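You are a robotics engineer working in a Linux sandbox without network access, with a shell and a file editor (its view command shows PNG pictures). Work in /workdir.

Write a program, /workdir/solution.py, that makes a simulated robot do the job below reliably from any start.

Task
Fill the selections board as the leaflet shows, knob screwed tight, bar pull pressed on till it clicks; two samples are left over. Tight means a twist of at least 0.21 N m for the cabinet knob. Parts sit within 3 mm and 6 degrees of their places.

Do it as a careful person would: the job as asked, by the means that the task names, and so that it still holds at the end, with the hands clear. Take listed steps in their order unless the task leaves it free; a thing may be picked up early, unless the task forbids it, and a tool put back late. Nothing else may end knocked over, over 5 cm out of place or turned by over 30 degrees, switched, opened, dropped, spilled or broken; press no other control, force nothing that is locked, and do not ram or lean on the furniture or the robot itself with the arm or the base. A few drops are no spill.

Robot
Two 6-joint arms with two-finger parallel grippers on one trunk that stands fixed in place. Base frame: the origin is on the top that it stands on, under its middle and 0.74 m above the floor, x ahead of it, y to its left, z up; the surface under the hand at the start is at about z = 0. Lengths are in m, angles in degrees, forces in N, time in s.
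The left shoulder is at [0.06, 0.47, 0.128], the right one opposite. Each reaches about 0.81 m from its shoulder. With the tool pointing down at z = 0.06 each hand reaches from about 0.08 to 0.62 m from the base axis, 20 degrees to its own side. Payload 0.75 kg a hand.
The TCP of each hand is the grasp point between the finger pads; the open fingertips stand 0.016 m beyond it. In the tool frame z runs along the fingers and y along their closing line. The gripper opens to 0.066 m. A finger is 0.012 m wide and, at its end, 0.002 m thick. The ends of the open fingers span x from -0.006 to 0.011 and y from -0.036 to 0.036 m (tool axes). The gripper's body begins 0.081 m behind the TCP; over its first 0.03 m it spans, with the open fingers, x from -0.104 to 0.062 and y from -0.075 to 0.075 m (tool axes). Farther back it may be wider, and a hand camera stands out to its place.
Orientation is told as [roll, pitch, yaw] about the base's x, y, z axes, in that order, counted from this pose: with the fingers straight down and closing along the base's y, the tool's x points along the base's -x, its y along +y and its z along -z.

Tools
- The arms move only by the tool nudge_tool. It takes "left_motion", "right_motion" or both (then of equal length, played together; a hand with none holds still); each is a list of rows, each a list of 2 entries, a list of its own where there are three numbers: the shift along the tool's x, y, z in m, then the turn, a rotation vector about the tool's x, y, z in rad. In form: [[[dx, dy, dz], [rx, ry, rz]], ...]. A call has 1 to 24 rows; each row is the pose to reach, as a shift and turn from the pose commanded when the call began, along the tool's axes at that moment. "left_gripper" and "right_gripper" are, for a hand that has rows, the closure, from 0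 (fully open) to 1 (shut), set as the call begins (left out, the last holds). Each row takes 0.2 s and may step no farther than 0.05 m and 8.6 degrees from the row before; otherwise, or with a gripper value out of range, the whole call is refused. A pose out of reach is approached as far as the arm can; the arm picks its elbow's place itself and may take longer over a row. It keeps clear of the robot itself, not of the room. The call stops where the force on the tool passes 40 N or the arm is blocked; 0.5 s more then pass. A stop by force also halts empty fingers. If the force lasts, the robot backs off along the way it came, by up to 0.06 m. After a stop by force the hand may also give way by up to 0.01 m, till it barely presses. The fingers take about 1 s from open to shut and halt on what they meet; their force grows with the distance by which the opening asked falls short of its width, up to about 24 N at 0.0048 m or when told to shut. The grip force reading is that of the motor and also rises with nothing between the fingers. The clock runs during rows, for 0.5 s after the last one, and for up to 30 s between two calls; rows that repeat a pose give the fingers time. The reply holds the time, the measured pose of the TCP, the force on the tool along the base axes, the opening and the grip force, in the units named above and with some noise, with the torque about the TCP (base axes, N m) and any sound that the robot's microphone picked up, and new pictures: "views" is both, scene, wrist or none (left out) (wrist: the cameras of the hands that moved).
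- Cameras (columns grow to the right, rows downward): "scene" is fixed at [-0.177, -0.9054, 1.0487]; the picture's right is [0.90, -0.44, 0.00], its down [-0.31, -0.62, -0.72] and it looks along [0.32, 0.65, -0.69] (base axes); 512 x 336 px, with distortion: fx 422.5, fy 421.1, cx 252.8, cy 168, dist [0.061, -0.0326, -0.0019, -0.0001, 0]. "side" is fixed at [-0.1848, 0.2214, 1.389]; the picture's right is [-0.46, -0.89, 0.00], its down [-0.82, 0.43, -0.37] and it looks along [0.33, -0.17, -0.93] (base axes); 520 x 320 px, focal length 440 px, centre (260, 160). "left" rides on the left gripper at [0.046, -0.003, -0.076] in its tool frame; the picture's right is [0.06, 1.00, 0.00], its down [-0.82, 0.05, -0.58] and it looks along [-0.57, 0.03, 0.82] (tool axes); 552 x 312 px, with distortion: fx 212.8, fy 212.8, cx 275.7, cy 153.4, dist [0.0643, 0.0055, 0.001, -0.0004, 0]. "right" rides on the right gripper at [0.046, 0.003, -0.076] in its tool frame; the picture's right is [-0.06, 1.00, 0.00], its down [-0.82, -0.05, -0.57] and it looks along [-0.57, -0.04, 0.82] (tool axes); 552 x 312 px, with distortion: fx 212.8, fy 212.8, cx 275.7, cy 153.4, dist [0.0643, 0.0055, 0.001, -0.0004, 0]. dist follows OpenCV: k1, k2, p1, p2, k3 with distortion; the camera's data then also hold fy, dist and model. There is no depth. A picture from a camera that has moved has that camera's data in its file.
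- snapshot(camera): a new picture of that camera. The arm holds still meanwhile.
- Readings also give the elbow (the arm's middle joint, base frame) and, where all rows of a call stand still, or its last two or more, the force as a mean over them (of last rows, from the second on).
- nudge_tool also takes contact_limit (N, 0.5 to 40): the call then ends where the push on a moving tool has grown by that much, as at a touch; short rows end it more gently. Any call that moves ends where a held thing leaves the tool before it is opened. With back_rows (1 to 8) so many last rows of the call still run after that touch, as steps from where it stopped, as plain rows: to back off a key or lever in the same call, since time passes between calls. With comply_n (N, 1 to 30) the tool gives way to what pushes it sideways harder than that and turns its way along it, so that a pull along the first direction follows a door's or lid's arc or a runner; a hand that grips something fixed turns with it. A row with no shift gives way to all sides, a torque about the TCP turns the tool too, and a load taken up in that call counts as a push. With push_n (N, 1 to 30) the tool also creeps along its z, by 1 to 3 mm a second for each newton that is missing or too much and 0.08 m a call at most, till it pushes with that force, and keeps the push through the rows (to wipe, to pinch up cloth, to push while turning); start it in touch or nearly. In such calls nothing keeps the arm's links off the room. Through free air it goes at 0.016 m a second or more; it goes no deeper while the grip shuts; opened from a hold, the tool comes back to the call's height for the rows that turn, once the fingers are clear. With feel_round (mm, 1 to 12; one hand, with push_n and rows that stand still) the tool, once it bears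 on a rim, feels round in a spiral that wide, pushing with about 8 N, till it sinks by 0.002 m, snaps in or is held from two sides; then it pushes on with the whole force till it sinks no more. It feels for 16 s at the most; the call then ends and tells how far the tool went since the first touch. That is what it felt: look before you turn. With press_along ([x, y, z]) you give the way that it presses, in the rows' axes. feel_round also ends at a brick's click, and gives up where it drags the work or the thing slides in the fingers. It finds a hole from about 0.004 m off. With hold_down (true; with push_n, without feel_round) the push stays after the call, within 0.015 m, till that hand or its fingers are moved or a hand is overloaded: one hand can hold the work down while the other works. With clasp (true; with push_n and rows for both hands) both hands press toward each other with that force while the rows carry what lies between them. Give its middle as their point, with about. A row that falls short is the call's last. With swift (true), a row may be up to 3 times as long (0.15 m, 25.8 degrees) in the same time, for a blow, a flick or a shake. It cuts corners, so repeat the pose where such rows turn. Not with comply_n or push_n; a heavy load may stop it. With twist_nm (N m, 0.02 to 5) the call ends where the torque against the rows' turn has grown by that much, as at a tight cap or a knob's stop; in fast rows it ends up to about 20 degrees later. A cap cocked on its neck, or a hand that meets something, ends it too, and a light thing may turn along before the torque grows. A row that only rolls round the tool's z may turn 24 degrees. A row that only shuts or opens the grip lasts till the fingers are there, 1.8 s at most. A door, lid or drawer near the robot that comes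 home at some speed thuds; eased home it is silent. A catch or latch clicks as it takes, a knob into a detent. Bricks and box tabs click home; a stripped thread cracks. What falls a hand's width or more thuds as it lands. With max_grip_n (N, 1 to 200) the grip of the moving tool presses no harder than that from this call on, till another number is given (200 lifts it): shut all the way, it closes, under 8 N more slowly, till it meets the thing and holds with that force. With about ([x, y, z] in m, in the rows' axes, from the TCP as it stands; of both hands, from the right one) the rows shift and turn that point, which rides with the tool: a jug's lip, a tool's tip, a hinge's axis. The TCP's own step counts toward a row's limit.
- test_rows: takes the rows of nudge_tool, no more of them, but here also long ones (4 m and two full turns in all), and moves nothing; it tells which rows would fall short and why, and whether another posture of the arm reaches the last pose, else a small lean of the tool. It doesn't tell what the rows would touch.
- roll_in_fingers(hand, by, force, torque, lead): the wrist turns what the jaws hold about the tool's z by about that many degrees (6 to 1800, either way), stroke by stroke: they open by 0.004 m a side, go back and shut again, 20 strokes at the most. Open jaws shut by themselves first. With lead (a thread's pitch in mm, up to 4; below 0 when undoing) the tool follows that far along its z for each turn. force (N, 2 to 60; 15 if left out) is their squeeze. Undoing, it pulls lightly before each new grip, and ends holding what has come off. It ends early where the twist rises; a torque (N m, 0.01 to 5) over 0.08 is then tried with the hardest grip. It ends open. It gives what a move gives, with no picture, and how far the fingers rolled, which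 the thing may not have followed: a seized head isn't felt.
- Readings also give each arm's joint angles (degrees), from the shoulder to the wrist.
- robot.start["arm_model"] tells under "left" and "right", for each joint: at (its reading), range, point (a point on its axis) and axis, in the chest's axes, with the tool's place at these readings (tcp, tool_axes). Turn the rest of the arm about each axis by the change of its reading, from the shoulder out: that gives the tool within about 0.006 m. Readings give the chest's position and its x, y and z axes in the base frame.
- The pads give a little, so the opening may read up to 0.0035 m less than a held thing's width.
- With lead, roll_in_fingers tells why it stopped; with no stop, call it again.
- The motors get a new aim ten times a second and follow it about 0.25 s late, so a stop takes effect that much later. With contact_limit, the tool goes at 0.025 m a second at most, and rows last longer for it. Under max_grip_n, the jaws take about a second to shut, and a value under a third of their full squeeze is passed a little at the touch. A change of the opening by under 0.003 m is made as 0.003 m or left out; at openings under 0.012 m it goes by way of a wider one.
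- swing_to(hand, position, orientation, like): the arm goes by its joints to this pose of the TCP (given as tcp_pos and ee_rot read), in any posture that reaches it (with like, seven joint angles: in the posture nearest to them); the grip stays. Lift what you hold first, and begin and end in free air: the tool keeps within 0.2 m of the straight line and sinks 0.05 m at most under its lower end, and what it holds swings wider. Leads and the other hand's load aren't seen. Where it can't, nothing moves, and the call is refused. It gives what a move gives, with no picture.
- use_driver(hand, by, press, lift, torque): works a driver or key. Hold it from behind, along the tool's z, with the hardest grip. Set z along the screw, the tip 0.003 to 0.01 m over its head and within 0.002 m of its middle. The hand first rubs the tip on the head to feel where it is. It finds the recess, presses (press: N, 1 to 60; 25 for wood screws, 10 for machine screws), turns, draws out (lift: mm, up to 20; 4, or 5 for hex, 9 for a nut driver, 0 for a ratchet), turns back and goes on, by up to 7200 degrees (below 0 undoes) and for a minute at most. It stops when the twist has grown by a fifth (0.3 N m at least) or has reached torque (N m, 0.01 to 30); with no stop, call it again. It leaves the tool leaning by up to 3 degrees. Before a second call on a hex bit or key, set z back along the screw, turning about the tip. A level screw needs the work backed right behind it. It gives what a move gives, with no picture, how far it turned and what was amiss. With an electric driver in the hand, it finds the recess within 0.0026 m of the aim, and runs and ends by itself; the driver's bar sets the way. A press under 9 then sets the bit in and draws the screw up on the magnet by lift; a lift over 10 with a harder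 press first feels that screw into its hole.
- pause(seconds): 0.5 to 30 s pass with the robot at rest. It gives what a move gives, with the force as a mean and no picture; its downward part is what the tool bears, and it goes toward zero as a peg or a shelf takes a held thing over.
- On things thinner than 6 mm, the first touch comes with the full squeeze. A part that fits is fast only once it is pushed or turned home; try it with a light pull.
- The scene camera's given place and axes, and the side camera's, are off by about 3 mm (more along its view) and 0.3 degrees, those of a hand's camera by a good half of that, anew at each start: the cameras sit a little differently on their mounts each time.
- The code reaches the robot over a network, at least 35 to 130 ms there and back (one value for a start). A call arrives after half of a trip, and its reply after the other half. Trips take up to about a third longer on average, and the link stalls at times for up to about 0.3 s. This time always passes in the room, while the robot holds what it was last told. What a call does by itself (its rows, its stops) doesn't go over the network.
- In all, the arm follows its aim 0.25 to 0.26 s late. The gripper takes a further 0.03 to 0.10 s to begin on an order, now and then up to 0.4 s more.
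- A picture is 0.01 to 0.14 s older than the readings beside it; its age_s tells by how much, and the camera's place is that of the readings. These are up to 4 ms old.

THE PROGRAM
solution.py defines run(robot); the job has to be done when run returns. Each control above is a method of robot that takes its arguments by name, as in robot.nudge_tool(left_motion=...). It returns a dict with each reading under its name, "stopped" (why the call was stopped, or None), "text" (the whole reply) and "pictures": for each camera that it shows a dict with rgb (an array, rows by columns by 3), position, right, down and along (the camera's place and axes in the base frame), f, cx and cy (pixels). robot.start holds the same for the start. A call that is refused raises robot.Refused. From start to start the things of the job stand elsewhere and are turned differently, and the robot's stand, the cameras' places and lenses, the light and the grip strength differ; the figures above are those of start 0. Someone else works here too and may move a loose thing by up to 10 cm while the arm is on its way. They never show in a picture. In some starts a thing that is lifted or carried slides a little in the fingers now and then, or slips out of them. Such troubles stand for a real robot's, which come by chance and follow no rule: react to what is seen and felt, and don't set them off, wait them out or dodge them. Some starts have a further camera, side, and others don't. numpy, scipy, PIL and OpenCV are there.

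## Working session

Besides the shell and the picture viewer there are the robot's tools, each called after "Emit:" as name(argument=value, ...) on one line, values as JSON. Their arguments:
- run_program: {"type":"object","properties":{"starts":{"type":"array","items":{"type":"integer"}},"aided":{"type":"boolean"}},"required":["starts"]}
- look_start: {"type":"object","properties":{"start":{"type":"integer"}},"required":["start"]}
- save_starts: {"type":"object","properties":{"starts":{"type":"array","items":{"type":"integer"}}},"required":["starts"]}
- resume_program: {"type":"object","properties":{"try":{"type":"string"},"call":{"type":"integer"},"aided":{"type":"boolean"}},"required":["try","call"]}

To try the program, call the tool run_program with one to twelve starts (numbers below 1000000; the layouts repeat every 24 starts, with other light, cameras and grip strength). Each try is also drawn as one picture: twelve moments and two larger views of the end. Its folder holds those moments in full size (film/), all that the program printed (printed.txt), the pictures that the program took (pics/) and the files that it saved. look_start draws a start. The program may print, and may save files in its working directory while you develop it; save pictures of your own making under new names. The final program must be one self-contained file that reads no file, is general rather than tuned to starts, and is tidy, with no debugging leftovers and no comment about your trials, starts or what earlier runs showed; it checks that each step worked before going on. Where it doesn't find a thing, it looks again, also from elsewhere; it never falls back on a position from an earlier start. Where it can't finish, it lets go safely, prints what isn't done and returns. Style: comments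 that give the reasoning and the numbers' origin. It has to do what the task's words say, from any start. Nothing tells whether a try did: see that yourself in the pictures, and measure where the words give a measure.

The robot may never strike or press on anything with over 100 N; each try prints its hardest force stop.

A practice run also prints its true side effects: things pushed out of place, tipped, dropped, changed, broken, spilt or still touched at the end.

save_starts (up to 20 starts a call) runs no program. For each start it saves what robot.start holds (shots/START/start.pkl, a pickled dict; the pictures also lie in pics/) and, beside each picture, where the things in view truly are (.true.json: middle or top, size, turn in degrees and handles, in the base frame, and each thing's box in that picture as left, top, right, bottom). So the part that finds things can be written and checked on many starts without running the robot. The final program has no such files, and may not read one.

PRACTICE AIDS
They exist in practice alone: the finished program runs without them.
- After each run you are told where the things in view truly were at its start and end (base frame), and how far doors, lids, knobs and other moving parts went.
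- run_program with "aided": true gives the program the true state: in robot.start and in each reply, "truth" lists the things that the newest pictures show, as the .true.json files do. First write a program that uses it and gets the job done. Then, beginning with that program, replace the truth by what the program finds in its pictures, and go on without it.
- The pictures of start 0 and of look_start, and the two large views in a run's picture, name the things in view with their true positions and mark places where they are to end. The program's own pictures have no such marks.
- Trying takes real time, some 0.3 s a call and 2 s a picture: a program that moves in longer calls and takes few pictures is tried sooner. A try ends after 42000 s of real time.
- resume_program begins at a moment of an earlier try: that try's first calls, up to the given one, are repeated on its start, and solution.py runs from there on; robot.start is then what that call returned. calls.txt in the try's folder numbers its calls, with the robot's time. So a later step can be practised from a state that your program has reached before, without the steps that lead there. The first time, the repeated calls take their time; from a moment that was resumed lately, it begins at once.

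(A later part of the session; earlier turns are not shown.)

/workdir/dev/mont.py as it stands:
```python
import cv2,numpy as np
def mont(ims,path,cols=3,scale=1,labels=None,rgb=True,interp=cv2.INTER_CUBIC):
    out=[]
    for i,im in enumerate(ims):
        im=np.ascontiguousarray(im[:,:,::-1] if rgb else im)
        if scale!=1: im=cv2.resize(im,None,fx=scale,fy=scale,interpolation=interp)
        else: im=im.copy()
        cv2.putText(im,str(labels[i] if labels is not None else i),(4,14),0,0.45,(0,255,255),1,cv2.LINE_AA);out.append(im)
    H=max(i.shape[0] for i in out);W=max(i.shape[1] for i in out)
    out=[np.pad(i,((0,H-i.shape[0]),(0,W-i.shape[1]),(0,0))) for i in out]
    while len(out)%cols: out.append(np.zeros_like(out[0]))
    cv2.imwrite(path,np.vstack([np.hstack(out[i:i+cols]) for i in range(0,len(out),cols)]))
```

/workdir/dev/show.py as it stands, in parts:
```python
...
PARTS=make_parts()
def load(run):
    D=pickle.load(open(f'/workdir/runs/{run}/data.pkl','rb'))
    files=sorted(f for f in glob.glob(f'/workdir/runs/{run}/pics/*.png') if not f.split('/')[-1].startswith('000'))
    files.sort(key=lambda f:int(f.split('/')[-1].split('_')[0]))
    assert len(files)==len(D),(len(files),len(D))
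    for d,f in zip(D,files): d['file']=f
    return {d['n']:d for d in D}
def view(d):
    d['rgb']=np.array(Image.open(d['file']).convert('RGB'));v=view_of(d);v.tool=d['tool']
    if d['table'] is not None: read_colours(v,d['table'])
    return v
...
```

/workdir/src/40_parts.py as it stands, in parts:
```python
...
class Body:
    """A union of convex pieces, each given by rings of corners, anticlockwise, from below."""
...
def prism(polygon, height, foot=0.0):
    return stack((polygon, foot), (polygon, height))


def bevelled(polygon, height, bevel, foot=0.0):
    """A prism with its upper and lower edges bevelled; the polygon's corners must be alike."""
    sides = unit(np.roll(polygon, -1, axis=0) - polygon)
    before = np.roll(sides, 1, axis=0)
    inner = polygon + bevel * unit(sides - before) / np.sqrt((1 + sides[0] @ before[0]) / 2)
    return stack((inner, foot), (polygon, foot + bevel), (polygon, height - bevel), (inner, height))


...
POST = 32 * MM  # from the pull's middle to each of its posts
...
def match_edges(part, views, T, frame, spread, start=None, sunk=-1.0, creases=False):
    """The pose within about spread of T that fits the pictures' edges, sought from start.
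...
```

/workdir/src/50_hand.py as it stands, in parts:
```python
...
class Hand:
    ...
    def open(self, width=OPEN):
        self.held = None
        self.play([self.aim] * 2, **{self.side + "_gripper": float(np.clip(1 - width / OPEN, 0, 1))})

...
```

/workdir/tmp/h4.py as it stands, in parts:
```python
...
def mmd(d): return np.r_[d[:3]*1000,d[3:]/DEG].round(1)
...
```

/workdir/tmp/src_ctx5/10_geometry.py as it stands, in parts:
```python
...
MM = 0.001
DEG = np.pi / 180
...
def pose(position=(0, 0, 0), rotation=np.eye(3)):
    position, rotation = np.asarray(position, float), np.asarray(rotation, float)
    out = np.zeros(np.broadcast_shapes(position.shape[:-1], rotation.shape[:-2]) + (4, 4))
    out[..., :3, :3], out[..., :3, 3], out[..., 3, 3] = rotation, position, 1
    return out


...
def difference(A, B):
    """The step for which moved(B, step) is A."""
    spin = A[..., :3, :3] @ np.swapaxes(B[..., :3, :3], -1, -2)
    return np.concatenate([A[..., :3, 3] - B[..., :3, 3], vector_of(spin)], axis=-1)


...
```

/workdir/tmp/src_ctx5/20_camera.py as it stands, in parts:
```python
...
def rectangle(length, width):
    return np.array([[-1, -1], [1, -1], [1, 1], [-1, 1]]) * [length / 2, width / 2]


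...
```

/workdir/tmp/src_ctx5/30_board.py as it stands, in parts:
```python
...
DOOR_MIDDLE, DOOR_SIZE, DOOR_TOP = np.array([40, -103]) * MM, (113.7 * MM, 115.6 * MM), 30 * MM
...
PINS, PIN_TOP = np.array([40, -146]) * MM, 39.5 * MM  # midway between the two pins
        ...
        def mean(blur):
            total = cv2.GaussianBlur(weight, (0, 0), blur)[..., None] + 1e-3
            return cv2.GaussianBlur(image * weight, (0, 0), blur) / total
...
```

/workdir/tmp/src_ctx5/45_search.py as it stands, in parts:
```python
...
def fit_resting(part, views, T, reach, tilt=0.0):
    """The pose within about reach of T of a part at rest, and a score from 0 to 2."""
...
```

```bash
cd /workdir && cat dev/load.py; cat tmp/h7.py; grep -h "pull" shots/0/*/*.true.json shots/0/*.true.json 2>/dev/null | head -5; python3 - <<'E'
import json,glob
f=glob.glob('/workdir/shots/0/**/*.true.json',recursive=True)[0]
d=json.load(open(f))
for t in (d if isinstance(d,list) else d['things']):
    if any(k in t['name'] for k in('pull','knob')): print(t)
E
```

```text
import sys,pickle,time,glob;sys.path.insert(0,'/workdir/dev')
for f in sorted(glob.glob('/workdir/src/[0-8]*.py')): exec(compile(open(f).read(),f,'exec'))
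from mont import mont
np.set_printoptions(precision=2,suppress=True,linewidth=200)
def view_of(d):
    v=View.__new__(View);v.__dict__.update({k:d[k] for k in('rgb','read','pose','focal','centre','dist','joints','width')});v.hidden=np.zeros(v.rgb.shape[:2],np.uint8);v.mount=d['mount']
    if 'finger_mask' in globals(): v.hidden=finger_mask(v,d['mount'],d['width'])
    return v
def runs(pat='00[89]'):
    for f in sorted(glob.glob(f'/workdir/runs/{pat}_start*/data.pkl')):
        D=pickle.load(open(f,'rb'));T=[d for d in D if d['tag']=='truth'][0]
        yield f.split('/')[-2],D,T['truth'],T['B']
def short(n): return {'knob backplate':'backplate','cabinet knob':'knob','bar pull':'pull','selections board':'board','selections leaflet':'leaflet'}.get(n,n.split()[0])
def table_of(V):
    g=np.mgrid[-0.16:0.16:0.01,-0.35:0.35:0.01].reshape(2,-1).T;g=g[(abs(g)>[0.125,0.19]).any(1)];P=np.c_[g,0*g[:,0]];o=[]
    for v in V:
        uv=v.project(P);ok=v.clear(uv)&(unit(v.pose[:3,3]-P)[:,2]>0.6)
        if ok.any(): o.append(sample(v.logs(),uv[ok][None])[0])
    return np.median(np.concatenate(o),0)
def prep(v,tab): read_colours(v,tab);return v
def draw(v,part,T,scale=4,half=(60,45)):
    e=seen_edges(part,v,T);uv=v.project(apply(T,e.points));c=np.clip(uv.mean(0),0,[551,311]).astype(int)
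    im=np.pad(v.rgb,((200,200),(200,200),(0,0)))[c[1]+200-half[1]:c[1]+200+half[1],c[0]+200-half[0]:c[0]+200+half[0]]
    im=cv2.resize(np.clip(im*1.25,0,255).astype(np.uint8),None,fx=scale,fy=scale,interpolation=cv2.INTER_CUBIC)
    for p,l,k in zip((uv-c+half+0.5)*scale-0.5,e.labels,v.clear(uv)):
        if k: cv2.circle(im,tuple(int(x) for x in np.round(p*16)),14,(255,0,0) if l else (0,255,0),-1,cv2.LINE_AA,4)
    return im
def true_pose(part,t,B):
    c=np.array(t['centre'])-B
    off=90
    return flat_pose(c[0],c[1],0,(t['yaw']+off)*DEG)@part.rests[-1]
exec(open('/workdir/tmp/h6.py').read().split("def fit(")[0])
part.body=body(100,12.7,12.7,1.0)
rows=[]
for v,first,T in S:
    pads=v.tool@pose(PAD-4*MM*UP)
    T,_=match_edges(part,[v],T,pads,np.array([2*MM,0.5*MM,2*MM,0.5*DEG,3*DEG,0.7*DEG]))
    # unrolled top view of the plane through the bevel's lower crease
    g=np.stack(np.meshgrid(np.arange(-55,57,.125),np.arange(-9,9,.125),[32.0]),-1)[:,:,0]*MM
    uv=v.project(apply(T,g.reshape(-1,3))).reshape(g.shape[0],-1,2)
    im=np.clip(sample(v.rgb,uv)*1.3,0,255).astype(np.uint8)
    for y in(-6.35,6.35): im[int(round((y+9)*8)),::6]=(255,0,0)
    for x in(-50,50): im[::4,int(round((x+55)*8))]=(255,0,0)
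    rows.append(im);print(mmd(difference(inverse(v.tool)@T,first)))
mont(rows,'/workdir/tmp/a.png',2)
{"time_s": 0.0, "things": [{"name": "oak flooring sample", "centre": [0.467, 0.389, 0.01], "size": [0.046, 0.11, 0.019], "yaw": 93.0, "tilt": 0, "foot_top_z": [0.0, 0.019], "box": [416, 127, 492, 193]}, {"name": "walnut flooring sample", "centre": [0.329, 0.212, 0.01], "size": [0.046, 0.11, 0.019], "yaw": -92.0, "tilt": 0, "foot_top_z": [0.0, 0.019], "box": [329, -3, 405, 107]}, {"name": "marble counter sample", "centre": [0.243, 0.337, 0.01], "size": [0.045, 0.045, 0.02], "yaw": 102.0, "tilt": 0, "foot_top_z": [0.0, 0.02], "box": [483, -23, 565, 0]}, {"name": "granite counter sample", "centre": [0.221, 0.249, 0.01], "size": [0.045, 0.045, 0.02], "yaw": 84.0, "tilt": 0, "foot_top_z": [0.0, 0.02]}, {"name": "teal hexagon tile", "centre": [0.299, -0.309, 0.009], "size": [0.048, 0.042, 0.018], "yaw": -155.0, "tilt": 0, "foot_top_z": [0.0, 0.018]}, {"name": "orange hexagon tile", "centre": [0.192, -0.435, 0.009], "size": [0.048, 0.042, 0.018], "yaw": -36.0, "tilt": 0, "foot_top_z": [0.0, 0.018]}, {"name": "green paint puck", "centre": [0.301, -0.422, 0.009], "size": [0.038, 0.038, 0.018], "yaw": -17.0, "tilt": 0, "foot_top_z": [0.0, 0.018]}, {"name": "blue paint puck", "centre": [0.151, -0.107, 0.009], "size": [0.038, 0.038, 0.018], "yaw": 67.0, "tilt": 0, "foot_top_z": [0.0, 0.018]}, {"name": "yellow paint puck", "centre": [0.096, -0.282, 0.009], "size": [0.038, 0.038, 0.018], "yaw": 169.0, "tilt": 0, "foot_top_z": [0.0, 0.018]}, {"name": "knob backplate", "centre": [0.46, -0.319, 0.005], "size": [0.034, 0.034, 0.01], "yaw": 104.0, "tilt": 0, "foot_top_z": [0.0, 0.01], "box": [-28, 117, -24, 127]}, {"name": "cabinet knob", "centre": [0.237, -0.226, 0.015], "size": [0.032, 0.032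, 0.029], "yaw": -81.0, "tilt": 0, "foot_top_z": [0.0, 0.029]}, {"name": "bar pull", "centre": [0.381, -0.417, 0.007], "size": [0.013, 0.1, 0.033], "yaw": 0.0, "tilt": 90, "foot_top_z": [0.0, 0.013]}, {"name": "selections board", "centre": [0.305, -0.01, 0.023], "size": [0.35, 0.22, 0.045], "yaw": -90.0, "tilt": 0, "foot_top_z": [0.0, 0.045], "box": [-40, -26, 335, 123]}, {"name": "ash flooring sample", "centre": [0.36, 0.3, 0.01], "size": [0.046, 0.11, 0.019], "yaw": -90.0, "tilt": 0, "foot_top_z": [0.0, 0.019], "box": [386, 36, 475, 131]}, {"name": "pink paint puck", "centre": [0.222, -0.31, 0.009], "size": [0.038, 0.038, 0.018], "yaw": -90.0, "tilt": 0, "foot_top_z": [0.0, 0.018]}, {"name": "selections leaflet", "centre": [0.606, -0.007, 0.133], "size": [0.42, 0.193, 0.265], "yaw": -87.0, "tilt": 0, "foot_top_z": [0.0, 0.265], "box": [3, 161, 331, 329]}]}
{"time_s": 0.0, "things": [{"name": "oak flooring sample", "centre": [0.467, 0.389, 0.01], "size": [0.046, 0.11, 0.019], "yaw": 93.0, "tilt": 0, "foot_top_z": [0.0, 0.019]}, {"name": "walnut flooring sample", "centre": [0.329, 0.212, 0.01], "size": [0.046, 0.11, 0.019], "yaw": -92.0, "tilt": 0, "foot_top_z": [0.0, 0.019], "box": [555, 43, 583, 82]}, {"name": "marble counter sample", "centre": [0.243, 0.337, 0.01], "size": [0.045, 0.045, 0.02], "yaw": 102.0, "tilt": 0, "foot_top_z": [0.0, 0.02]}, {"name": "granite counter sample", "centre": [0.221, 0.249, 0.01], "size": [0.045, 0.045, 0.02], "yaw": 84.0, "tilt": 0, "foot_top_z": [0.0, 0.02]}, {"name": "teal hexagon tile", "centre": [0.299, -0.309, 0.009], "size": [0.048, 0.042, 0.018], "yaw": -155.0, "tilt": 0, "foot_top_z": [0.0, 0.018], "box": [93, 6, 151, 57]}, {"name": "orange hexagon tile", "centre": [0.192, -0.435, 0.009], "size": [0.048, 0.042, 0.018], "yaw": -36.0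, "tilt": 0, "foot_top_z": [0.0, 0.018]}, {"name": "green paint puck", "centre": [0.301, -0.422, 0.009], "size": [0.038, 0.038, 0.018], "yaw": -17.0, "tilt": 0, "foot_top_z": [0.0, 0.018], "box": [-25, 9, 45, 57]}, {"name": "blue paint puck", "centre": [0.151, -0.107, 0.009], "size": [0.038, 0.038, 0.018], "yaw": 67.0, "tilt": 0, "foot_top_z": [0.0, 0.018]}, {"name": "yellow paint puck", "centre": [0.096, -0.282, 0.009], "size": [0.038, 0.038, 0.018], "yaw": 169.0, "tilt": 0, "foot_top_z": [0.0, 0.018]}, {"name": "knob backplate", "centre": [0.46, -0.319, 0.005], "size": [0.034, 0.034, 0.01], "yaw": 104.0, "tilt": 0, "foot_top_z": [0.0, 0.01]}, {"name": "cabinet knob", "centre": [0.237, -0.226, 0.015], "size": [0.032, 0.032, 0.029], "yaw": -81.0, "tilt": 0, "foot_top_z": [0.0, 0.029]}, {"name": "bar pull", "centre": [0.381, -0.417, 0.007], "size": [0.013, 0.1, 0.033], "yaw": 0.0, "tilt": 90, "foot_top_z": [0.0, 0.013], "box": [25, 88, 120, 122]}, {"name": "selections board", "centre": [0.305, -0.01, 0.023], "size": [0.35, 0.22, 0.045], "yaw": -90.0, "tilt": 0, "foot_top_z": [0.0, 0.045], "box": [230, -25, 590, 125]}, {"name": "ash flooring sample", "centre": [0.36, 0.3, 0.01], "size": [0.046, 0.11, 0.019], "yaw": -90.0, "tilt": 0, "foot_top_z": [0.0, 0.019]}, {"name": "pink paint puck", "centre": [0.222, -0.31, 0.009], "size": [0.038, 0.038, 0.018], "yaw": -90.0, "tilt": 0, "foot_top_z": [0.0, 0.018]}, {"name": "selections leaflet", "centre": [0.606, -0.007, 0.133], "size": [0.42, 0.193, 0.265], "yaw": -87.0, "tilt": 0, "foot_top_z": [0.0, 0.265], "box": [231, 163, 586, 333]}]}
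{"time_s": 0.0, "things": [{"name": "oak flooring sample", "centre": [0.467, 0.389, 0.01], "size": [0.046, 0.11, 0.019], "yaw": 93.0, "tilt": 0, "foot_top_z": [0.0, 0.019], "box": [241, 101, 263, 115]}, {"name": "walnut flooring sample", "centre": [0.329, 0.212, 0.01], "size": [0.046, 0.11, 0.019], "yaw": -92.0, "tilt": 0, "foot_top_z": [0.0, 0.019], "box": [227, 132, 258, 149]}, {"name": "marble counter sample", "centre": [0.243, 0.337, 0.01], "size": [0.045, 0.045, 0.02], "yaw": 102.0, "tilt": 0, "foot_top_z": [0.0, 0.02], "box": [201, 121, 217, 135]}, {"name": "granite counter sample", "centre": [0.221, 0.249, 0.01], "size": [0.045, 0.045, 0.02], "yaw": 84.0, "tilt": 0, "foot_top_z": [0.0, 0.02], "box": [205, 136, 220, 149]}, {"name": "teal hexagon tile", "centre": [0.299, -0.309, 0.009], "size": [0.048, 0.042, 0.018], "yaw": -155.0, "tilt": 0, "foot_top_z": [0.0, 0.018], "box": [300, 237, 317, 254]}, {"name": "orange hexagon tile", "centre": [0.192, -0.435, 0.009], "size": [0.048, 0.042, 0.018], "yaw": -36.0, "tilt": 0, "foot_top_z": [0.0, 0.018], "box": [290, 285, 308, 304]}, {"name": "green paint puck", "centre": [0.301, -0.422, 0.009], "size": [0.038, 0.038, 0.018], "yaw": -17.0, "tilt": 0, "foot_top_z": [0.0, 0.018], "box": [323, 268, 337, 283]}, {"name": "blue paint puck", "centre": [0.151, -0.107, 0.009], "size": [0.038, 0.038, 0.018], "yaw": 67.0, "tilt": 0, "foot_top_z": [0.0, 0.018], "box": [229, 208, 241, 221]}, {"name": "yellow paint puck", "centre": [0.096, -0.282, 0.009], "size": [0.038, 0.038, 0.018], "yaw": 169.0, "tilt": 0, "foot_top_z": [0.0, 0.018], "box": [236, 257, 249, 271]}, {"name": "knob backplate", "centre": [0.46, -0.319, 0.005], "size": [0.034, 0.034, 0.01], "yaw": 104.0, "tilt": 0, "foot_top_z": [0.0, 0.01], "box": [349, 224, 361, 235]}, {"name":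 "cabinet knob", "centre": [0.237, -0.226, 0.015], "size": [0.032, 0.032, 0.029], "yaw": -81.0, "tilt": 0, "foot_top_z": [0.0, 0.029], "box": [278, 225, 282, 237]}, {"name": "bar pull", "centre": [0.381, -0.417, 0.007], "size": [0.013, 0.1, 0.033], "yaw": 0.0, "tilt": 90, "foot_top_z": [0.0, 0.013], "box": [341, 247, 369, 278]}, {"name": "selections board", "centre": [0.305, -0.01, 0.023], "size": [0.35, 0.22, 0.045], "yaw": -90.0, "tilt": 0, "foot_top_z": [0.0, 0.045], "box": [215, 140, 318, 227]}, {"name": "ash flooring sample", "centre": [0.36, 0.3, 0.01], "size": [0.046, 0.11, 0.019], "yaw": -90.0, "tilt": 0, "foot_top_z": [0.0, 0.019], "box": [225, 117, 255, 134]}, {"name": "pink paint puck", "centre": [0.222, -0.31, 0.009], "size": [0.038, 0.038, 0.018], "yaw": -90.0, "tilt": 0, "foot_top_z": [0.0, 0.018], "box": [280, 248, 293, 263]}, {"name": "selections leaflet", "centre": [0.606, -0.007, 0.133], "size": [0.42, 0.193, 0.265], "yaw": -87.0, "tilt": 0, "foot_top_z": [0.0, 0.265], "box": [296, 61, 407, 203]}]}
{"time_s": 0.0, "things": [{"name": "oak flooring sample", "centre": [0.467, 0.389, 0.01], "size": [0.046, 0.11, 0.019], "yaw": 93.0, "tilt": 0, "foot_top_z": [0.0, 0.019], "box": [112, 157, 139, 191]}, {"name": "walnut flooring sample", "centre": [0.329, 0.212, 0.01], "size": [0.046, 0.11, 0.019], "yaw": -92.0, "tilt": 0, "foot_top_z": [0.0, 0.019], "box": [179, 168, 204, 204]}, {"name": "marble counter sample", "centre": [0.243, 0.337, 0.01], "size": [0.045, 0.045, 0.02], "yaw": 102.0, "tilt": 0, "foot_top_z": [0.0, 0.02], "box": [158, 215, 176, 236]}, {"name": "granite counter sample", "centre": [0.221, 0.249, 0.01], "size": [0.045, 0.045, 0.02], "yaw": 84.0, "tilt": 0, "foot_top_z": [0.0, 0.02], "box": [185, 210, 203, 228]}, {"name": "teal hexagon tile",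 "centre": [0.299, -0.309, 0.009], "size": [0.048, 0.042, 0.018], "yaw": -155.0, "tilt": 0, "foot_top_z": [0.0, 0.018], "box": [324, 120, 338, 134]}, {"name": "orange hexagon tile", "centre": [0.192, -0.435, 0.009], "size": [0.048, 0.042, 0.018], "yaw": -36.0, "tilt": 0, "foot_top_z": [0.0, 0.018], "box": [371, 130, 385, 144]}, {"name": "green paint puck", "centre": [0.301, -0.422, 0.009], "size": [0.038, 0.038, 0.018], "yaw": -17.0, "tilt": 0, "foot_top_z": [0.0, 0.018], "box": [352, 108, 364, 120]}, {"name": "blue paint puck", "centre": [0.151, -0.107, 0.009], "size": [0.038, 0.038, 0.018], "yaw": 67.0, "tilt": 0, "foot_top_z": [0.0, 0.018], "box": [295, 183, 307, 195]}, {"name": "yellow paint puck", "centre": [0.096, -0.282, 0.009], "size": [0.038, 0.038, 0.018], "yaw": 169.0, "tilt": 0, "foot_top_z": [0.0, 0.018], "box": [349, 173, 362, 186]}, {"name": "knob backplate", "centre": [0.46, -0.319, 0.005], "size": [0.034, 0.034, 0.01], "yaw": 104.0, "tilt": 0, "foot_top_z": [0.0, 0.01]}, {"name": "cabinet knob", "centre": [0.237, -0.226, 0.015], "size": [0.032, 0.032, 0.029], "yaw": -81.0, "tilt": 0, "foot_top_z": [0.0, 0.029], "box": [315, 146, 325, 155]}, {"name": "bar pull", "centre": [0.381, -0.417, 0.007], "size": [0.013, 0.1, 0.033], "yaw": 0.0, "tilt": 90, "foot_top_z": [0.0, 0.013], "box": [331, 97, 342, 106]}, {"name": "selections board", "centre": [0.305, -0.01, 0.023], "size": [0.35, 0.22, 0.045], "yaw": -90.0, "tilt": 0, "foot_top_z": [0.0, 0.045], "box": [193, 115, 315, 214]}, {"name": "ash flooring sample", "centre": [0.36, 0.3, 0.01], "size": [0.046, 0.11, 0.019], "yaw": -90.0, "tilt": 0, "foot_top_z": [0.0, 0.019], "box": [150, 173, 176, 206]}, {"name": "pink paint puck", "centre": [0.222, -0.31, 0.009], "size": [0.038, 0.038, 0.018], "yaw": -90.0, "tilt":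 0, "foot_top_z": [0.0, 0.018], "box": [337, 139, 349, 151]}, {"name": "selections leaflet", "centre": [0.606, -0.007, 0.133], "size": [0.42, 0.193, 0.265], "yaw": -87.0, "tilt": 0, "foot_top_z": [0.0, 0.265], "box": [137, 12, 279, 142]}]}
{'name': 'knob backplate', 'centre': [0.46, -0.319, 0.005], 'size': [0.034, 0.034, 0.01], 'yaw': 104.0, 'tilt': 0, 'foot_top_z': [0.0, 0.01]}
{'name': 'cabinet knob', 'centre': [0.237, -0.226, 0.015], 'size': [0.032, 0.032, 0.029], 'yaw': -81.0, 'tilt': 0, 'foot_top_z': [0.0, 0.029], 'box': [315, 146, 325, 155]}
{'name': 'bar pull', 'centre': [0.381, -0.417, 0.007], 'size': [0.013, 0.1, 0.033], 'yaw': 0.0, 'tilt': 90, 'foot_top_z': [0.0, 0.013], 'box': [331, 97, 342, 106]}
```

```bash
cd /workdir && cat tmp/h6.py | head -30; cat > tmp/h8.py <<'E'
src=open('/workdir/tmp/h4.py').read()
exec(src.split("ims=[]")[0])
import os
L,W,H,B,P=map(float,os.environ['M'].split(','))
PARTS['pull'].body=Body(bevelled(rectangle(L*MM,W*MM),33*MM,B*MM,(33-H)*MM),*(prism(rectangle(P*MM,P*MM)+[x,0],22*MM) for x in(-POST,POST)),spacing=np.array([2.5,0.7,2.5])*MM)
exec("ims=[]"+src.split("ims=[]")[1])
E
R=021_start1,021_start17,021_start2,021_start7,022_start12,020_start0
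for m in 99.4,12.7,12.7,1,12.7 100,12,12,1.1,13; do (M=$m python3 tmp/h8.py $R pull > tmp/o_$m.txt 2>&1 &) ; done; sleep 60; tail -n 20 tmp/o_*.txt
```

```text
exec(open('/workdir/tmp/h4.py').read().split("ims=[]")[0])
from scipy.optimize import minimize
def body(L,W,H,b): return Body(bevelled(rectangle(L*MM,W*MM),33*MM,b*MM,(33-H)*MM),*(prism(rectangle(W*MM,W*MM)+[x,0],22*MM) for x in(-POST,POST)),spacing=np.array([2.5,0.7,2.5])*MM)
S=[]
for run,n,h in [('021_start17',645,(0.2,-4.3,1.0)),('021_start17',637,(0.2,-4.3,1.0)),('021_start17',673,(1.7,-1,4.9)),('021_start7',817,(0.8,-3.5,.6)),('021_start7',809,(0.8,-3.5,.6)),('021_start1',761,(2.2,-3.8,1.0)),('021_start1',753,(2.2,-3.8,1.0)),('022_start12',831,(0.1,3.5,6.4)),('022_start12',800,(-2.1,-.2,.9))]:
    D=load(run);d=D[n];v=view(d);first=[x for k,x in D.items() if x['held']=='pull' and k>n-40][0]['first_grip']
    S.append((v,first,v.tool@moved(first,np.array([h[0]*MM,0,h[1]*MM,0,h[2]*DEG,0]))))
part=PARTS['pull']
def fit(v,T,free=np.eye(6)):
    pads=v.tool@pose(PAD-4*MM*UP)
    f=lambda steps,_: edge_scores(part,[v],T,stepped(T,pads,steps))
    st=evolve(f,np.array([.3*MM,.15*MM,.8*MM,.1*DEG,.5*DEG,.1*DEG]),7,300,200);T2=stepped(T,pads,st)
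    return T2,edge_scores(part,[v],T2,T2[None])[0]
def ev(p,show=False):
    part.body=body(*p);r=[fit(v,T) for v,_,T in S]
    if show:
        for (v,first,_),(T,s) in zip(S,r): print('   ',mmd(difference(inverse(v.tool)@T,first))[[0,2,4]],round(s,3))
    return np.mean([s for _,s in r])
base=[100,12.4,12.4,1.1]
for k,vals in((1,(11.9,12.15,12.4,12.7,13)),(2,(10,11,12,13,14)),(3,(0.8,0.95,1.1,1.25,1.4)),(1,(12.0,12.2,12.4,12.6))):
    sc=[]
    for x in vals: p=list(base);p[k]=x;sc.append(ev(p))
    print(k,vals,np.round(sc,4).tolist());base[k]=vals[int(np.argmax(sc))]
print(base);ev(base,True)
==> tmp/o_100,12,12,1.1,13.txt <==
021_start1 pull 15 mean [ 2.35 -4.87  1.05] sd [0.27 0.32 0.61]
021_start17 pull 16 mean [ 0.52 -3.86  1.99] sd [0.87 1.03 1.91]
021_start7 pull 6 mean [ 1.23 -4.2   1.6 ] sd [0.05 0.06 0.08]
022_start12 pull 14 mean [1.08 3.47 7.57] sd [1.45 1.79 2.7 ]
020_start0 pull 9 mean [-0.01 -3.4   1.51] sd [0.26 0.17 0.17]

==> tmp/o_99.4,12.7,12.7,1,12.7.txt <==
021_start1 pull 15 mean [ 1.5  -3.73 -0.35] sd [1.21 1.06 1.69]
021_start17 pull 16 mean [-0.96 -2.06  0.1 ] sd [1.52 1.08 2.61]
021_start7 pull 6 mean [ 0.92 -3.73  0.87] sd [0.15 0.2  0.18]
022_start12 pull 14 mean [0.52 4.34 6.65] sd [1.25 1.92 2.51]
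020_start0 pull 9 mean [-2.94  0.61 -4.46] sd [0.34 1.14 0.76]
```

```bash
cd /workdir && for r in 021_start1 021_start17 021_start7 022_start12 020_start0; do echo $r; grep "max_grip_n': 200" runs/$r/moves.txt | awk '{print $(NF-1)}' | tr '\n' ' '; echo; done; M=100,12,12,1.1,13 python3 tmp/h8.py 021_start17,022_start12 pull -v
```

```text
021_start1
0.0449 0.0451 0.0443 0.0443 0.0409 0.0409 0.0365 0.0365 0.0363 0.0323 0.03 0.0223 0.03 0.0304 0.0126 0.0122 
021_start17
0.0451 0.0451 0.0442 0.0442 0.0409 0.0409 0.0409 0.0361 0.0361 0.0366 0.0322 0.0301 0.0288 0.0122 0.0126 0.0122 
021_start7
0.0451 0.0451 0.0442 0.0442 0.041 0.041 0.0362 0.0365 0.0362 0.0326 0.033 0.0304 0.0304 0.0294 0.0128 0.0122 
022_start12
0.033 0.0303 0.0306 0.0306 0.0301 0.0126 0.0126 0.0121 
020_start0
0.0451 0.0451 0.0444 0.0444 0.041 0.041 0.0362 0.0365 0.0365 0.0331 0.0305 0.0295 0.0127 0.0122 0.0127 0.0122 
   637 [-1.8 -5.5 -4. ] [-0.6 -3.2 -0.1] [-0.6 -3.2 -0.2] 0.78 [0.74 0.85 0.84]
   640 [ 0.1 -4.2  1.2] [ 0.7 -5.1  2.2] [ 0.1 -4.2  1.3] 0.88 [0.87 0.88 0.87]
   643 [ 0.4 -4.6  1.7] [ 1.  -5.5  2.6] [ 0.4 -4.6  1.7] 0.93 [0.86 0.87 0.86]
   645 [ 0.3 -4.6  1.6] [ 0.9 -5.5  2.5] [ 0.4 -4.6  1.6] 0.94 [0.86 0.87 0.86]
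   647 [ 0.4 -4.6  1.6] [ 1.  -5.6  2.7] [ 0.4 -4.6  1.6] 0.94 [0.86 0.87 0.86]
   649 [ 0.4 -4.6  1.7] [ 1.  -5.6  2.6] [ 0.4 -4.6  1.6] 0.92 [0.88 0.88 0.88]
   653 [ 0.2 -4.3  1.2] [ 0.9 -5.4  2.3] [ 0.2 -4.3  1.2] 0.92 [0.86 0.86 0.86]
   655 [ 0.1 -4.2  1.1] [ 0.7 -5.   2. ] [ 0.1 -4.2  1.1] 0.92 [0.87 0.87 0.87]
   657 [ 0.1 -4.2  1.2] [ 0.6 -4.9  1.9] [ 0.1 -4.3  1.2] 0.92 [0.87 0.88 0.87]
   661 [-0.  -4.5  0.8] [ 0.5 -5.2  1.7] [-0.  -4.5  0.8] 0.87 [0.86 0.87 0.86]
   663 [-0.  -4.4  0.8] [ 0.5 -5.1  1.8] [-0.  -4.4  0.8] 0.88 [0.87 0.88 0.87]
   665 [-0.  -4.4  0.8] [ 0.5 -5.   1.7] [-0.  -4.4  0.8] 0.92 [0.87 0.88 0.87]
   667 [-0.  -4.4  0.8] [ 0.6 -5.3  1.9] [-0.  -4.4  0.8] 0.92 [0.88 0.88 0.88]
   671 [-0.7 -3.6 -0.3] [ 2.9 -2.4  6.8] [ 2.3 -1.7  5.9] 0.96 [0.75 0.9  0.9 ]
   673 [ 2.2 -1.9  5.8] [ 2.8 -2.9  6.7] [ 2.2 -1.9  5.8] 0.96 [0.87 0.87 0.87]
   675 [ 2.3 -1.9  5.8] [ 2.7 -2.5  6.4] [ 2.3 -1.9  5.9] 0.95 [0.86 0.87 0.86]
021_start17 pull 16 mean [ 0.52 -3.86  1.99] sd [0.87 1.03 1.91]
   800 [ 1.  -2.9  1.8] [-1.1 -1.8  2.6] [-1.8 -0.8  1.6] 0.87 [0.74 0.83 0.82]
   804 [-0.5 -0.9  3.8] [0.2 0.9 5.1] [-0.7  2.3  4.1] 0.79 [0.91 0.96 0.95]
   807 [-1.2  3.1  3.3] [-1.5  3.2  2.8] [-1.2  3.1  3.3] 0.8 [0.93 0.93 0.93]
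   809 [1.1 0.5 6.6] [2.2 3.8 8.6] [1.7 5.  8.1] 0.76 [0.85 0.95 0.94]
   811 [2.3 1.5 9.1] [ 4.2  4.6 12.1] [ 3.2  6.3 11.1] 0.83 [0.83 0.96 0.95]
   813 [ 3.3  6.  11.3] [ 4.2  4.6 12.2] [ 3.4  5.9 11.3] 0.82 [0.96 0.96 0.96]
   817 [1.3 5.2 8.6] [1.8 4.4 9.1] [1.3 5.1 8.6] 0.87 [0.93 0.93 0.93]
   819 [1.9 4.1 9.2] [ 2.6  2.9 10. ] [2.  3.9 9.3] 0.82 [0.93 0.94 0.93]
   821 [1.8 4.2 9.2] [ 2.6  2.9 10. ] [1.9 4.2 9.2] 0.83 [0.94 0.95 0.94]
   823 [1.9 4.1 9.1] [2.5 3.  9.9] [1.9 4.1 9.2] 0.77 [0.93 0.93 0.93]
   827 [1.  2.2 7.7] [1.4 1.6 8.2] [1.  2.2 7.7] 0.81 [0.94 0.94 0.94]
   829 [1.  2.2 7.7] [1.3 1.7 8.1] [1.  2.2 7.7] 0.81 [0.93 0.93 0.93]
   831 [0.9 2.4 7.5] [1.2 1.8 8. ] [0.8 2.4 7.5] 0.76 [0.95 0.95 0.95]
   833 [0.6 2.8 7.3] [1.4 1.7 8.1] [0.6 2.7 7.3] 0.74 [0.94 0.94 0.94]
022_start12 pull 14 mean [1.08 3.47 7.57] sd [1.45 1.79 2.7 ]
```

```bash
cd /workdir && for r in 021_start1 021_start17 021_start7 022_start12 020_start0; do echo $r; grep -E "loose pull|take pull|put pull" runs/$r/log.txt | tail -n 7; done; python3 - <<'E'
exec(open('/workdir/dev/show.py').read().split("if __name__")[0])
for r in '021_start1 021_start17 021_start7 022_start12 020_start0'.split():
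    D=load(r)
    print(r,[(n,round(T[2,3]*1000,1)) for n,d in D.items() for k,T in d.get('fits',[]) if k=='pull' and not d['held'] and T[2,2]>.9])
E
```

```text
021_start1
725 loose pull [-0.3  0.8  1.4  0.  -0.   0.1] 1.46
728 loose pull [-0.   0.2  0.2  0.  -0.  -0.1] 1.41
728 take pull right [-0.2  0.5  0.1 -0.1 -0.2  0.1] 3
737 put pull [ 0.4  0.6 -0.3  0.2 -0.1 -0.4]
747 loose pull [-0.3 -0.6 -2.8 -0.  -0.   1.7] 1.84
750 loose pull [ 1.3  0.  -0.1 -0.   0.  -0.1] 1.9
750 take pull right [-1.4  0.4  0.3  0.1  0.2  0.1] 3
021_start17
609 loose pull [ 0.9 -0.5 -1.7  0.  -0.   0.3] 1.92
612 loose pull [-0.  -0.3  0.2  0.  -0.  -0. ] 1.84
612 take pull right [-0.3 -0.3 -0.1  0.  -0.1 -0.4] 3
621 put pull [ 0.5 -0.3 -0.7 -0.1 -0.3  0.1]
631 loose pull [-0.6  0.  -2.4  0.  -0.  -0.9] 1.81
634 loose pull [ 0.1  0.1 -0.   0.  -0.  -0. ] 1.83
634 take pull right [ 0.6  1.  -0.9 -0.1 -0.1 -0.1] 3
021_start7
782 loose pull [ 0.2 -0.   0.1 -0.  -0.   0.1] 1.52
782 take pull right [-0.2 -0.7  0.2  0.2 -0.3 -0.1] 4
791 put pull [ 0.6  0.9  0.5  0.2  0.2 -0.3]
801 loose pull [ 0.6 -0.2 -1.5  0.  -0.   0.9] 1.81
804 loose pull [-0.1 -0.1 -0.2  0.  -0.   0. ] 1.74
806 loose pull [ 0.1 -0.   0.  -0.  -0.  -0. ] 1.77
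806 take pull right [-0.7  0.6 -0.2 -0.2 -0.  -0.1] 4
022_start12
773 loose pull [-0.  -0.1 -1.2  0.   0.   0.2] 1.59
776 loose pull [ 0.2  0.3 -0.1  0.   0.  -0.1] 1.59
776 take pull right [-0.7 -0.2  0.2 -0.  -0.2 -0.2] 3
784 put pull [ 0.9  1.7  2.9  0.7 -0.1 -0.1]
794 loose pull [-1.   0.6  1.5  0.  -0.  -1.3] 1.71
797 loose pull [-0.1  0.2 -0.  -0.  -0.  -0. ] 1.71
797 take pull right [ 0.2  0.6  0.5  0.1  0.2 -0. ] 3
020_start0
727 loose pull [ 1.  -0.7 -1.3 -0.   0.   0.4] 1.82
730 loose pull [-0.9 -0.1  0.  -0.   0.   0.2] 1.79
730 take pull right [-0.2  0.9 -0.5  0.2 -0.2 -0.3] 3
739 put pull [ 0.6 -0.   0.2  0.3  0.1 -0.2]
749 loose pull [ 0.2 -0.3 -1.7  0.  -0.   1.5] 1.79
753 loose pull [ 0.3  0.1 -0.2  0.  -0.   0.2] 1.82
753 take pull right [-0.2  0.3 -0.1  0.   0.1 -0.3] 4
021_start1 [(747, np.float64(-2.8)), (750, np.float64(-2.9)), (794, np.float64(30.4)), (797, np.float64(30.9)), (797, np.float64(28.9)), (811, np.float64(30.1)), (814, np.float64(30.4)), (814, np.float64(29.0))]
021_start17 [(631, np.float64(-2.4)), (634, np.float64(-2.4)), (680, np.float64(31.0)), (683, np.float64(31.4)), (683, np.float64(28.5)), (855, np.float64(29.9)), (858, np.float64(30.1)), (858, np.float64(28.7))]
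021_start7 [(801, np.float64(-1.5)), (804, np.float64(-1.7)), (806, np.float64(-1.7)), (826, np.float64(30.4)), (829, np.float64(30.5)), (829, np.float64(29.5)), (1002, np.float64(29.8)), (1005, np.float64(30.2)), (1005, np.float64(29.0))]
022_start12 [(794, np.float64(1.5)), (797, np.float64(1.4)), (838, np.float64(32.8)), (841, np.float64(32.6)), (841, np.float64(31.2)), (856, np.float64(30.3)), (859, np.float64(30.7)), (859, np.float64(31.2))]
020_start0 [(611, np.float64(-1.8)), (613, np.float64(-3.3)), (615, np.float64(-3.8)), (749, np.float64(-1.7)), (753, np.float64(-1.9)), (781, np.float64(29.0)), (799, np.float64(28.2))]
```

```bash
cd /workdir && cat > tmp/h9.py <<'E'
exec(open('/workdir/tmp/h4.py').read().split("ims=[]")[0])
def body(L,W,H,B,P): return Body(bevelled(rectangle(L*MM,W*MM),33*MM,B*MM,(33-H)*MM),*(prism(rectangle(P*MM,P*MM)+[x,0],22*MM) for x in(-POST,POST)),spacing=np.array([2.5,0.7,2.5])*MM)
part=PARTS['pull'];S=[];S2=[]
for r in '021_start1 021_start17 021_start7 022_start12 020_start0'.split():
    D=load(r);prev=None
    for n,d in D.items():
        f=[T for k,T in d.get('fits',[]) if k=='pull']
        if f and not d['held'] and f[0][2,3]<0.015: S.append((view(d),f[0]))
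        if 'in_board' in d and f:
            v=view(d);v.pose=d['in_board']
            if len(f)==2: S2.append([prev,v])
            prev=v
for m in [(99.4,12.7,12.7,1,12.7),(100,12,12,1.1,13),(100,12.3,12.3,1.1,13),(100,12,13,1.1,13),(100,12,11,1.1,13)]:
    part.body=body(*m);up=[];ly=[];se=[]
    for v,T in S:
        T=T.copy();T[2,3]=0 if T[2,2]>.9 else 6.5*MM
        F,s=fit_resting(part,[v],T,3*MM);(up if T[2,2]>.9 else ly).append((1000*(F[2,3]-T[2,3]),s))
    for V in S2:
        seat=pose([*PINS,DOOR_TOP]);F,s=match_edges(part,V,seat,seat,np.array([1.5*MM,1.5*MM,3*MM,4*DEG,4*DEG,DEG]),sunk=MM);se.append(mmd(difference(F,seat))[[0,1,2,4]])
    print(m,'\n up',np.array(up)[:,0].round(1),np.array(up)[:,1].mean().round(2),'\n lying',np.array(ly)[:,0].round(1),np.array(ly)[:,1].mean().round(2),'\n seated',*se)
E
python3 tmp/h9.py
```

```text
(99.4, 12.7, 12.7, 1, 12.7) 
 up [-0.2  0.4  0.5 -0.1  0.1  1.   1.9  1.6  1.7 -0.8  0.9 -5.2 -0.7 -0.6] 1.64 
 lying [-0.5 -0.4 -0.6 -0.5 -1.2 -1.2 -0.6 -0.4 -0.1 -0.2 -0.2 -0.3 -0.8 -0.9 -0.9 -0.9 -0.7 -0.7] 1.73 
 seated [ 0.9  0.7  0.3 -0.6] [ 0.1 -0.   0.3  0. ] [ 0.6  0.2  0.5 -0.4] [ 0.1 -0.1  0.4 -0. ] [ 0.9  1.1  0.5 -0.8] [ 0.1 -0.1  0.7 -0.3] [0.2 0.3 1.5 0.8] [0.  0.2 0.8 0.2]
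(100, 12, 12, 1.1, 13) 
 up [ 3.1  1.2  0.3 -0.2  1.5  1.7  1.8  6.6  1.5  1.3  0.9 -3.2  0.7  0.3] 1.54 
 lying [-1.1 -0.9 -0.6 -0.5 -1.6 -1.4 -0.7 -0.7 -0.7 -0.4 -0.6 -0.7 -1.3 -1.4 -1.2 -1.  -1.1 -1.1] 1.58 
 seated [ 0.9  1.   0.3 -0.2] [0.1 0.6 0.6 0.1] [0.  0.7 1.1 0.2] [ 0.1  0.1  0.2 -0.1] [ 0.1  0.9  1.2 -0.2] [ 0.   0.6  1.2 -0.4] [ 0.7  0.   2.2 -0.2] [ 0.1  0.7  0.8 -0.5]
(100, 12.3, 12.3, 1.1, 13) 
 up [ 3.1  1.1  0.2 -0.3  1.4  0.9  1.7  4.2  1.5  1.3  0.8  1.3 -0.9  1.1] 1.6 
 lying [-1.1 -1.1 -0.7 -0.6 -1.6 -1.4 -0.7 -0.5 -0.7 -0.4 -0.6 -0.7 -1.3 -1.5 -1.1 -1.1 -1.1 -1.1] 1.61 
 seated [ 0.9  0.9  0.3 -0.2] [0.1 0.5 0.4 0.1] [0.3 0.3 0.8 0.1] [0.  0.4 0.4 0.2] [ 0.3  0.9  1.1 -0.3] [ 0.   0.4  1.  -0.2] [ 0.6  0.1  2.1 -0.1] [-0.   0.6  0.7 -0.1]
(100, 12, 13, 1.1, 13) 
 up [ 0.5  1.2  0.3 -0.3 -0.   1.7  0.8  6.7  1.5  1.3  0.9  1.3  1.5  1.2] 1.52 
 lying [-1.1 -1.  -0.9 -0.8 -1.6 -1.4 -1.  -0.8 -0.6 -0.4 -0.5 -0.7 -1.4 -1.5 -1.1 -1.  -1.1 -1.1] 1.75 
 seated [ 0.9  1.1  0.3 -0.2] [0.1 0.2 0.3 0.1] [0.4 0.6 0.8 0.2] [ 0.1 -0.2  0.1 -0.2] [ 0.2  0.9  1.2 -0.2] [ 0.   0.3  1.  -0.4] [ 0.6  0.   2.1 -0.1] [ 0.1  0.4  0.7 -0.5]
(100, 12, 11, 1.1, 13) 
 up [ 0.5  1.2  0.3 -0.2  1.5  1.7  1.8  6.7  1.5  1.3  0.9 -0.   0.7  1.2] 1.54 
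 lying [-0.9 -0.9 -0.7 -0.8 -1.6 -1.4 -0.8 -0.7 -0.6 -0.4 -0.5 -0.1 -0.  -1.4 -1.2 -1.  -1.3 -1.2] 1.19 
 seated [ 0.8  1.   0.4 -0.2] [0.1 0.6 0.4 0.1] [-0.4  0.4  1.4  0. ] [ 0.1  0.2  0.2 -0.2] [ 0.1  0.8  1.3 -0.1] [ 0.1  0.6  1.1 -0.6] [ 0.8  0.   2.3 -0.3] [ 0.1  0.8  0.8 -0.5]
```

```bash
cd /workdir && for r in 022_start2 022_start5 022_start9 022_start12; do echo $r; grep -E "landed|pushed" runs/$r/log.txt | paste - - | sed -E 's/ +/ /g' | awk '!/knob/ || ++k<=4' | cut -c1-220; done; echo; grep -E "landed|pushed" runs/021_start17/log.txt | paste - - | sed -E 's/ +/ /g' | cut -c1-220
```

```text
022_start2
127 landed [ 0.8 0.5 -1.4 -0. 0. -0.1] [0.5 2. 4.4]	128 pushed backplate [ 0.2 0.9 -7.6 -0. 0.1 -0.1] [1.9 1. 4.2] 
236 landed [-0.3 -0.4 -1.9 0.3 0.1 -0. ] [1.3 0.4 3.9]	237 pushed knob [-0.3 -0.3 -4.1 0.3 0.1 -0.1] [ 4.4 4.8 13.9] 
246 landed [-0.6 -0.1 -1.5 0. 0. -0. ] [2. 2.2 3.7]	247 pushed knob [-0.4 -0.3 -3.9 -0. 0.1 -0.1] [ 2.4 2.6 12.9] 
256 landed [ 0.6 -0.3 -1.7 0. -0.1 -0.1] [1.7 1.5 3.4]	257 pushed knob [-0.2 0.2 -4.3 0.1 -0. -0.1] [ 1.8 1.6 13.8] 
264 landed [-0.8 0.1 -1. 0.1 -0.1 -0. ] [1.4 2.1 5. ]	265 pushed knob [-0.3 0.1 -4.2 0. 0. 0. ] [ 2.3 2.6 15.7] 
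022_start5
119 landed [ 0.2 0.6 -2.2 -0.2 -0.2 0.2] [-0.1 0.9 4.1]	120 pushed backplate [ 0.4 0.7 -9.8 -0.2 -0.2 0.2] [1.2 1.4 3.3] 
152 landed [ 0.2 -0.3 -2.3 -0.1 0. -0.1] [2. 1.1 3.7]	153 pushed knob [ 0.4 -0.4 -3.6 -0.1 -0. -0.1] [ 2. 1.2 16.3] 
162 landed [ 0.4 -0.3 -2.1 0. 0.1 0. ] [0.6 0. 4.1]	163 pushed knob [ 0.9 -0.5 -2.9 0.1 0.1 0.1] [ 0.5 0.3 17.5] 
258 landed [ 1.7 1.3 3.5 0.5 -0.4 0. ] [-2.2 -2.5 18. ]	259 pushed knob [ 1.7 5.1 -3.7 1.1 -0.8 0.3] [ 0.7 -0.3 15. ] 
268 landed [ 1.5 0.8 0.4 0.1 -0.2 0.2] [ 1. 0.9 11.9]	269 pushed knob [ 2.4 3. -0.3 0.6 -0.6 0.2] [ 0.5 1.9 19.3] 
022_start9
123 landed [ 0.1 -0.6 -2.9 -0.2 0.1 -0.1] [-0.4 -1.9 1.5]	124 pushed backplate [ 0.3 0.1 -8.8 -0. 0.1 -0.2] [0.6 0.9 3.4] 
230 landed [ 0.7 -0.5 -1.5 -0. -0.1 -0.1] [1.4 0.6 2.5]	231 pushed knob [ 0.3 -0.8 -3.4 -0.1 0.1 -0.1] [-1. -1.6 15.3] 
240 landed [-0.1 -0.9 -1.9 -0.1 0.1 -0.1] [1.6 1. 3.4]	241 pushed knob [-0.2 -1.3 -3.8 0. 0.1 -0.1] [-0.5 -1.4 14.7] 
248 landed [ 0.6 -0.8 -0.7 -0.2 0. -0.1] [0.9 1.5 8.2]	249 pushed knob [ 0.6 -0.8 -5. 0.2 0.1 0.1] [-0.9 -2.3 12.2] 
022_start12
118 landed [-1. 1.4 -0.3 0.1 -0.1 0.2] [-1.3 0. 7.3]	119 pushed backplate [ 0.6 4.6 -2.6 0.9 -0.5 0.2] [-0.1 0.5 8.6] 
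128 landed [-0.2 0.8 -1. 0.2 -0.5 0. ] [2.7 2.5 3.5]	129 pushed backplate [ 0.3 0.9 -3.1 0.4 -0.6 0. ] [ 1.9 3.3 14.4] 
138 landed [-0.4 0.8 -2.1 0.3 -0.2 0.2] [1.6 2.6 3.9]	139 pushed backplate [ 0.3 0.4 -4.7 0.4 -0.3 0.3] [ 2.4 2.6 14.1] 
169 landed [-0. 0.3 -0.6 0. 0.2 0. ] [2.2 2.9 9.2]	170 pushed knob [ 0.1 0.5 -0.7 0.4 -0. -0.1] [ 0.4 -0.5 17. ] 
175 landed [ 0.4 0.3 -1.5 0.1 -0.1 -0.2] [0.9 1.1 4.1]	176 pushed knob [ 0.1 0.1 -3.1 0.2 -0.2 -0.1] [ 2.3 1.8 14.8] 
181 landed [ 0.2 0.7 0.1 -0. 0. -0.1] [-0.2 -0.4 7.2]	182 pushed knob [ 0.4 0.4 -3.8 -0. 0. -0.1] [ 0.9 0.4 15. ] 
189 landed [-0.9 0.9 0.4 -0.1 -0.2 0.1] [ 1.2 0.8 10.3]	190 pushed knob [ 0. 2.1 -0.3 0.3 -0.5 0. ] [-1.2 -2.1 18.7] 
814 landed [ 2.1 1. 0.7 0.1 -0.4 0.3] [ 1.3 1.3 11.7]	815 pushed pull [ 2.6 2.3 -1. 0.7 -0.7 -0.2] [ 1.1 -2. 24.5] 
824 landed [ 1.5 1. 0.3 0.3 -0.2 0.3] [ 0.9 0. 11.1]	825 pushed pull [ 2.1 2.4 -0.6 0.5 -0.4 -0.3] [-2.8 -6.1 25.8] 
834 landed [ 2.6 -0.1 -1.6 -0.1 -0.2 0. ] [2.6 1.8 3.1]	835 pushed pull [ 3. -0.1 -7.2 0. -0.2 0.1] [ 2.6 1.6 10.4] 

125 pushed oak -7.3 [-0.9 2.1 10.6] 	154 pushed walnut -7.0 [ 1. -0.7 11.6] 
181 pushed marble -7.1 [ 3.1 -5.2 10.3] 	214 pushed granite -3.3 [-1.9 2.3 11.8] 
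220 pushed granite -7.2 [ 1.3 -2.7 9.3] 	276 pushed teal -7.8 [ 1. -0.8 12.8] 
311 pushed orange -6.1 [-2.3 1. 12.2] 	344 pushed green -3.7 [ 1.7 3.8 14. ] 
348 pushed green -4.1 [2.3 6.6 7.5] 	358 pushed green -3.6 [-0.3 0.6 10.4] 
364 pushed green -3.7 [ 1.2 3.5 13.4] 	374 pushed green -3.5 [ 1.6 2.7 15.4] 
380 pushed green -7.4 [1. 4.4 7.4] 	411 pushed blue -8.1 [ 2.2 6.7 11.2] 
443 pushed yellow -7.6 [0.5 1.6 7.9] 	476 pushed backplate -8.3 [1.4 1.8 3.5] 
509 pushed knob -4.4 [1.8 1.1 6.4] 	651 pushed pull -3.1 [-1.6 -1.6 14.3] 
659 pushed pull -3.1 [ 0.9 1.4 15.1] 	669 pushed pull -3.0 [ 2.7 2.3 15.5] 
677 pushed pull -8.6 [2.2 1.8 4.7] 	
```

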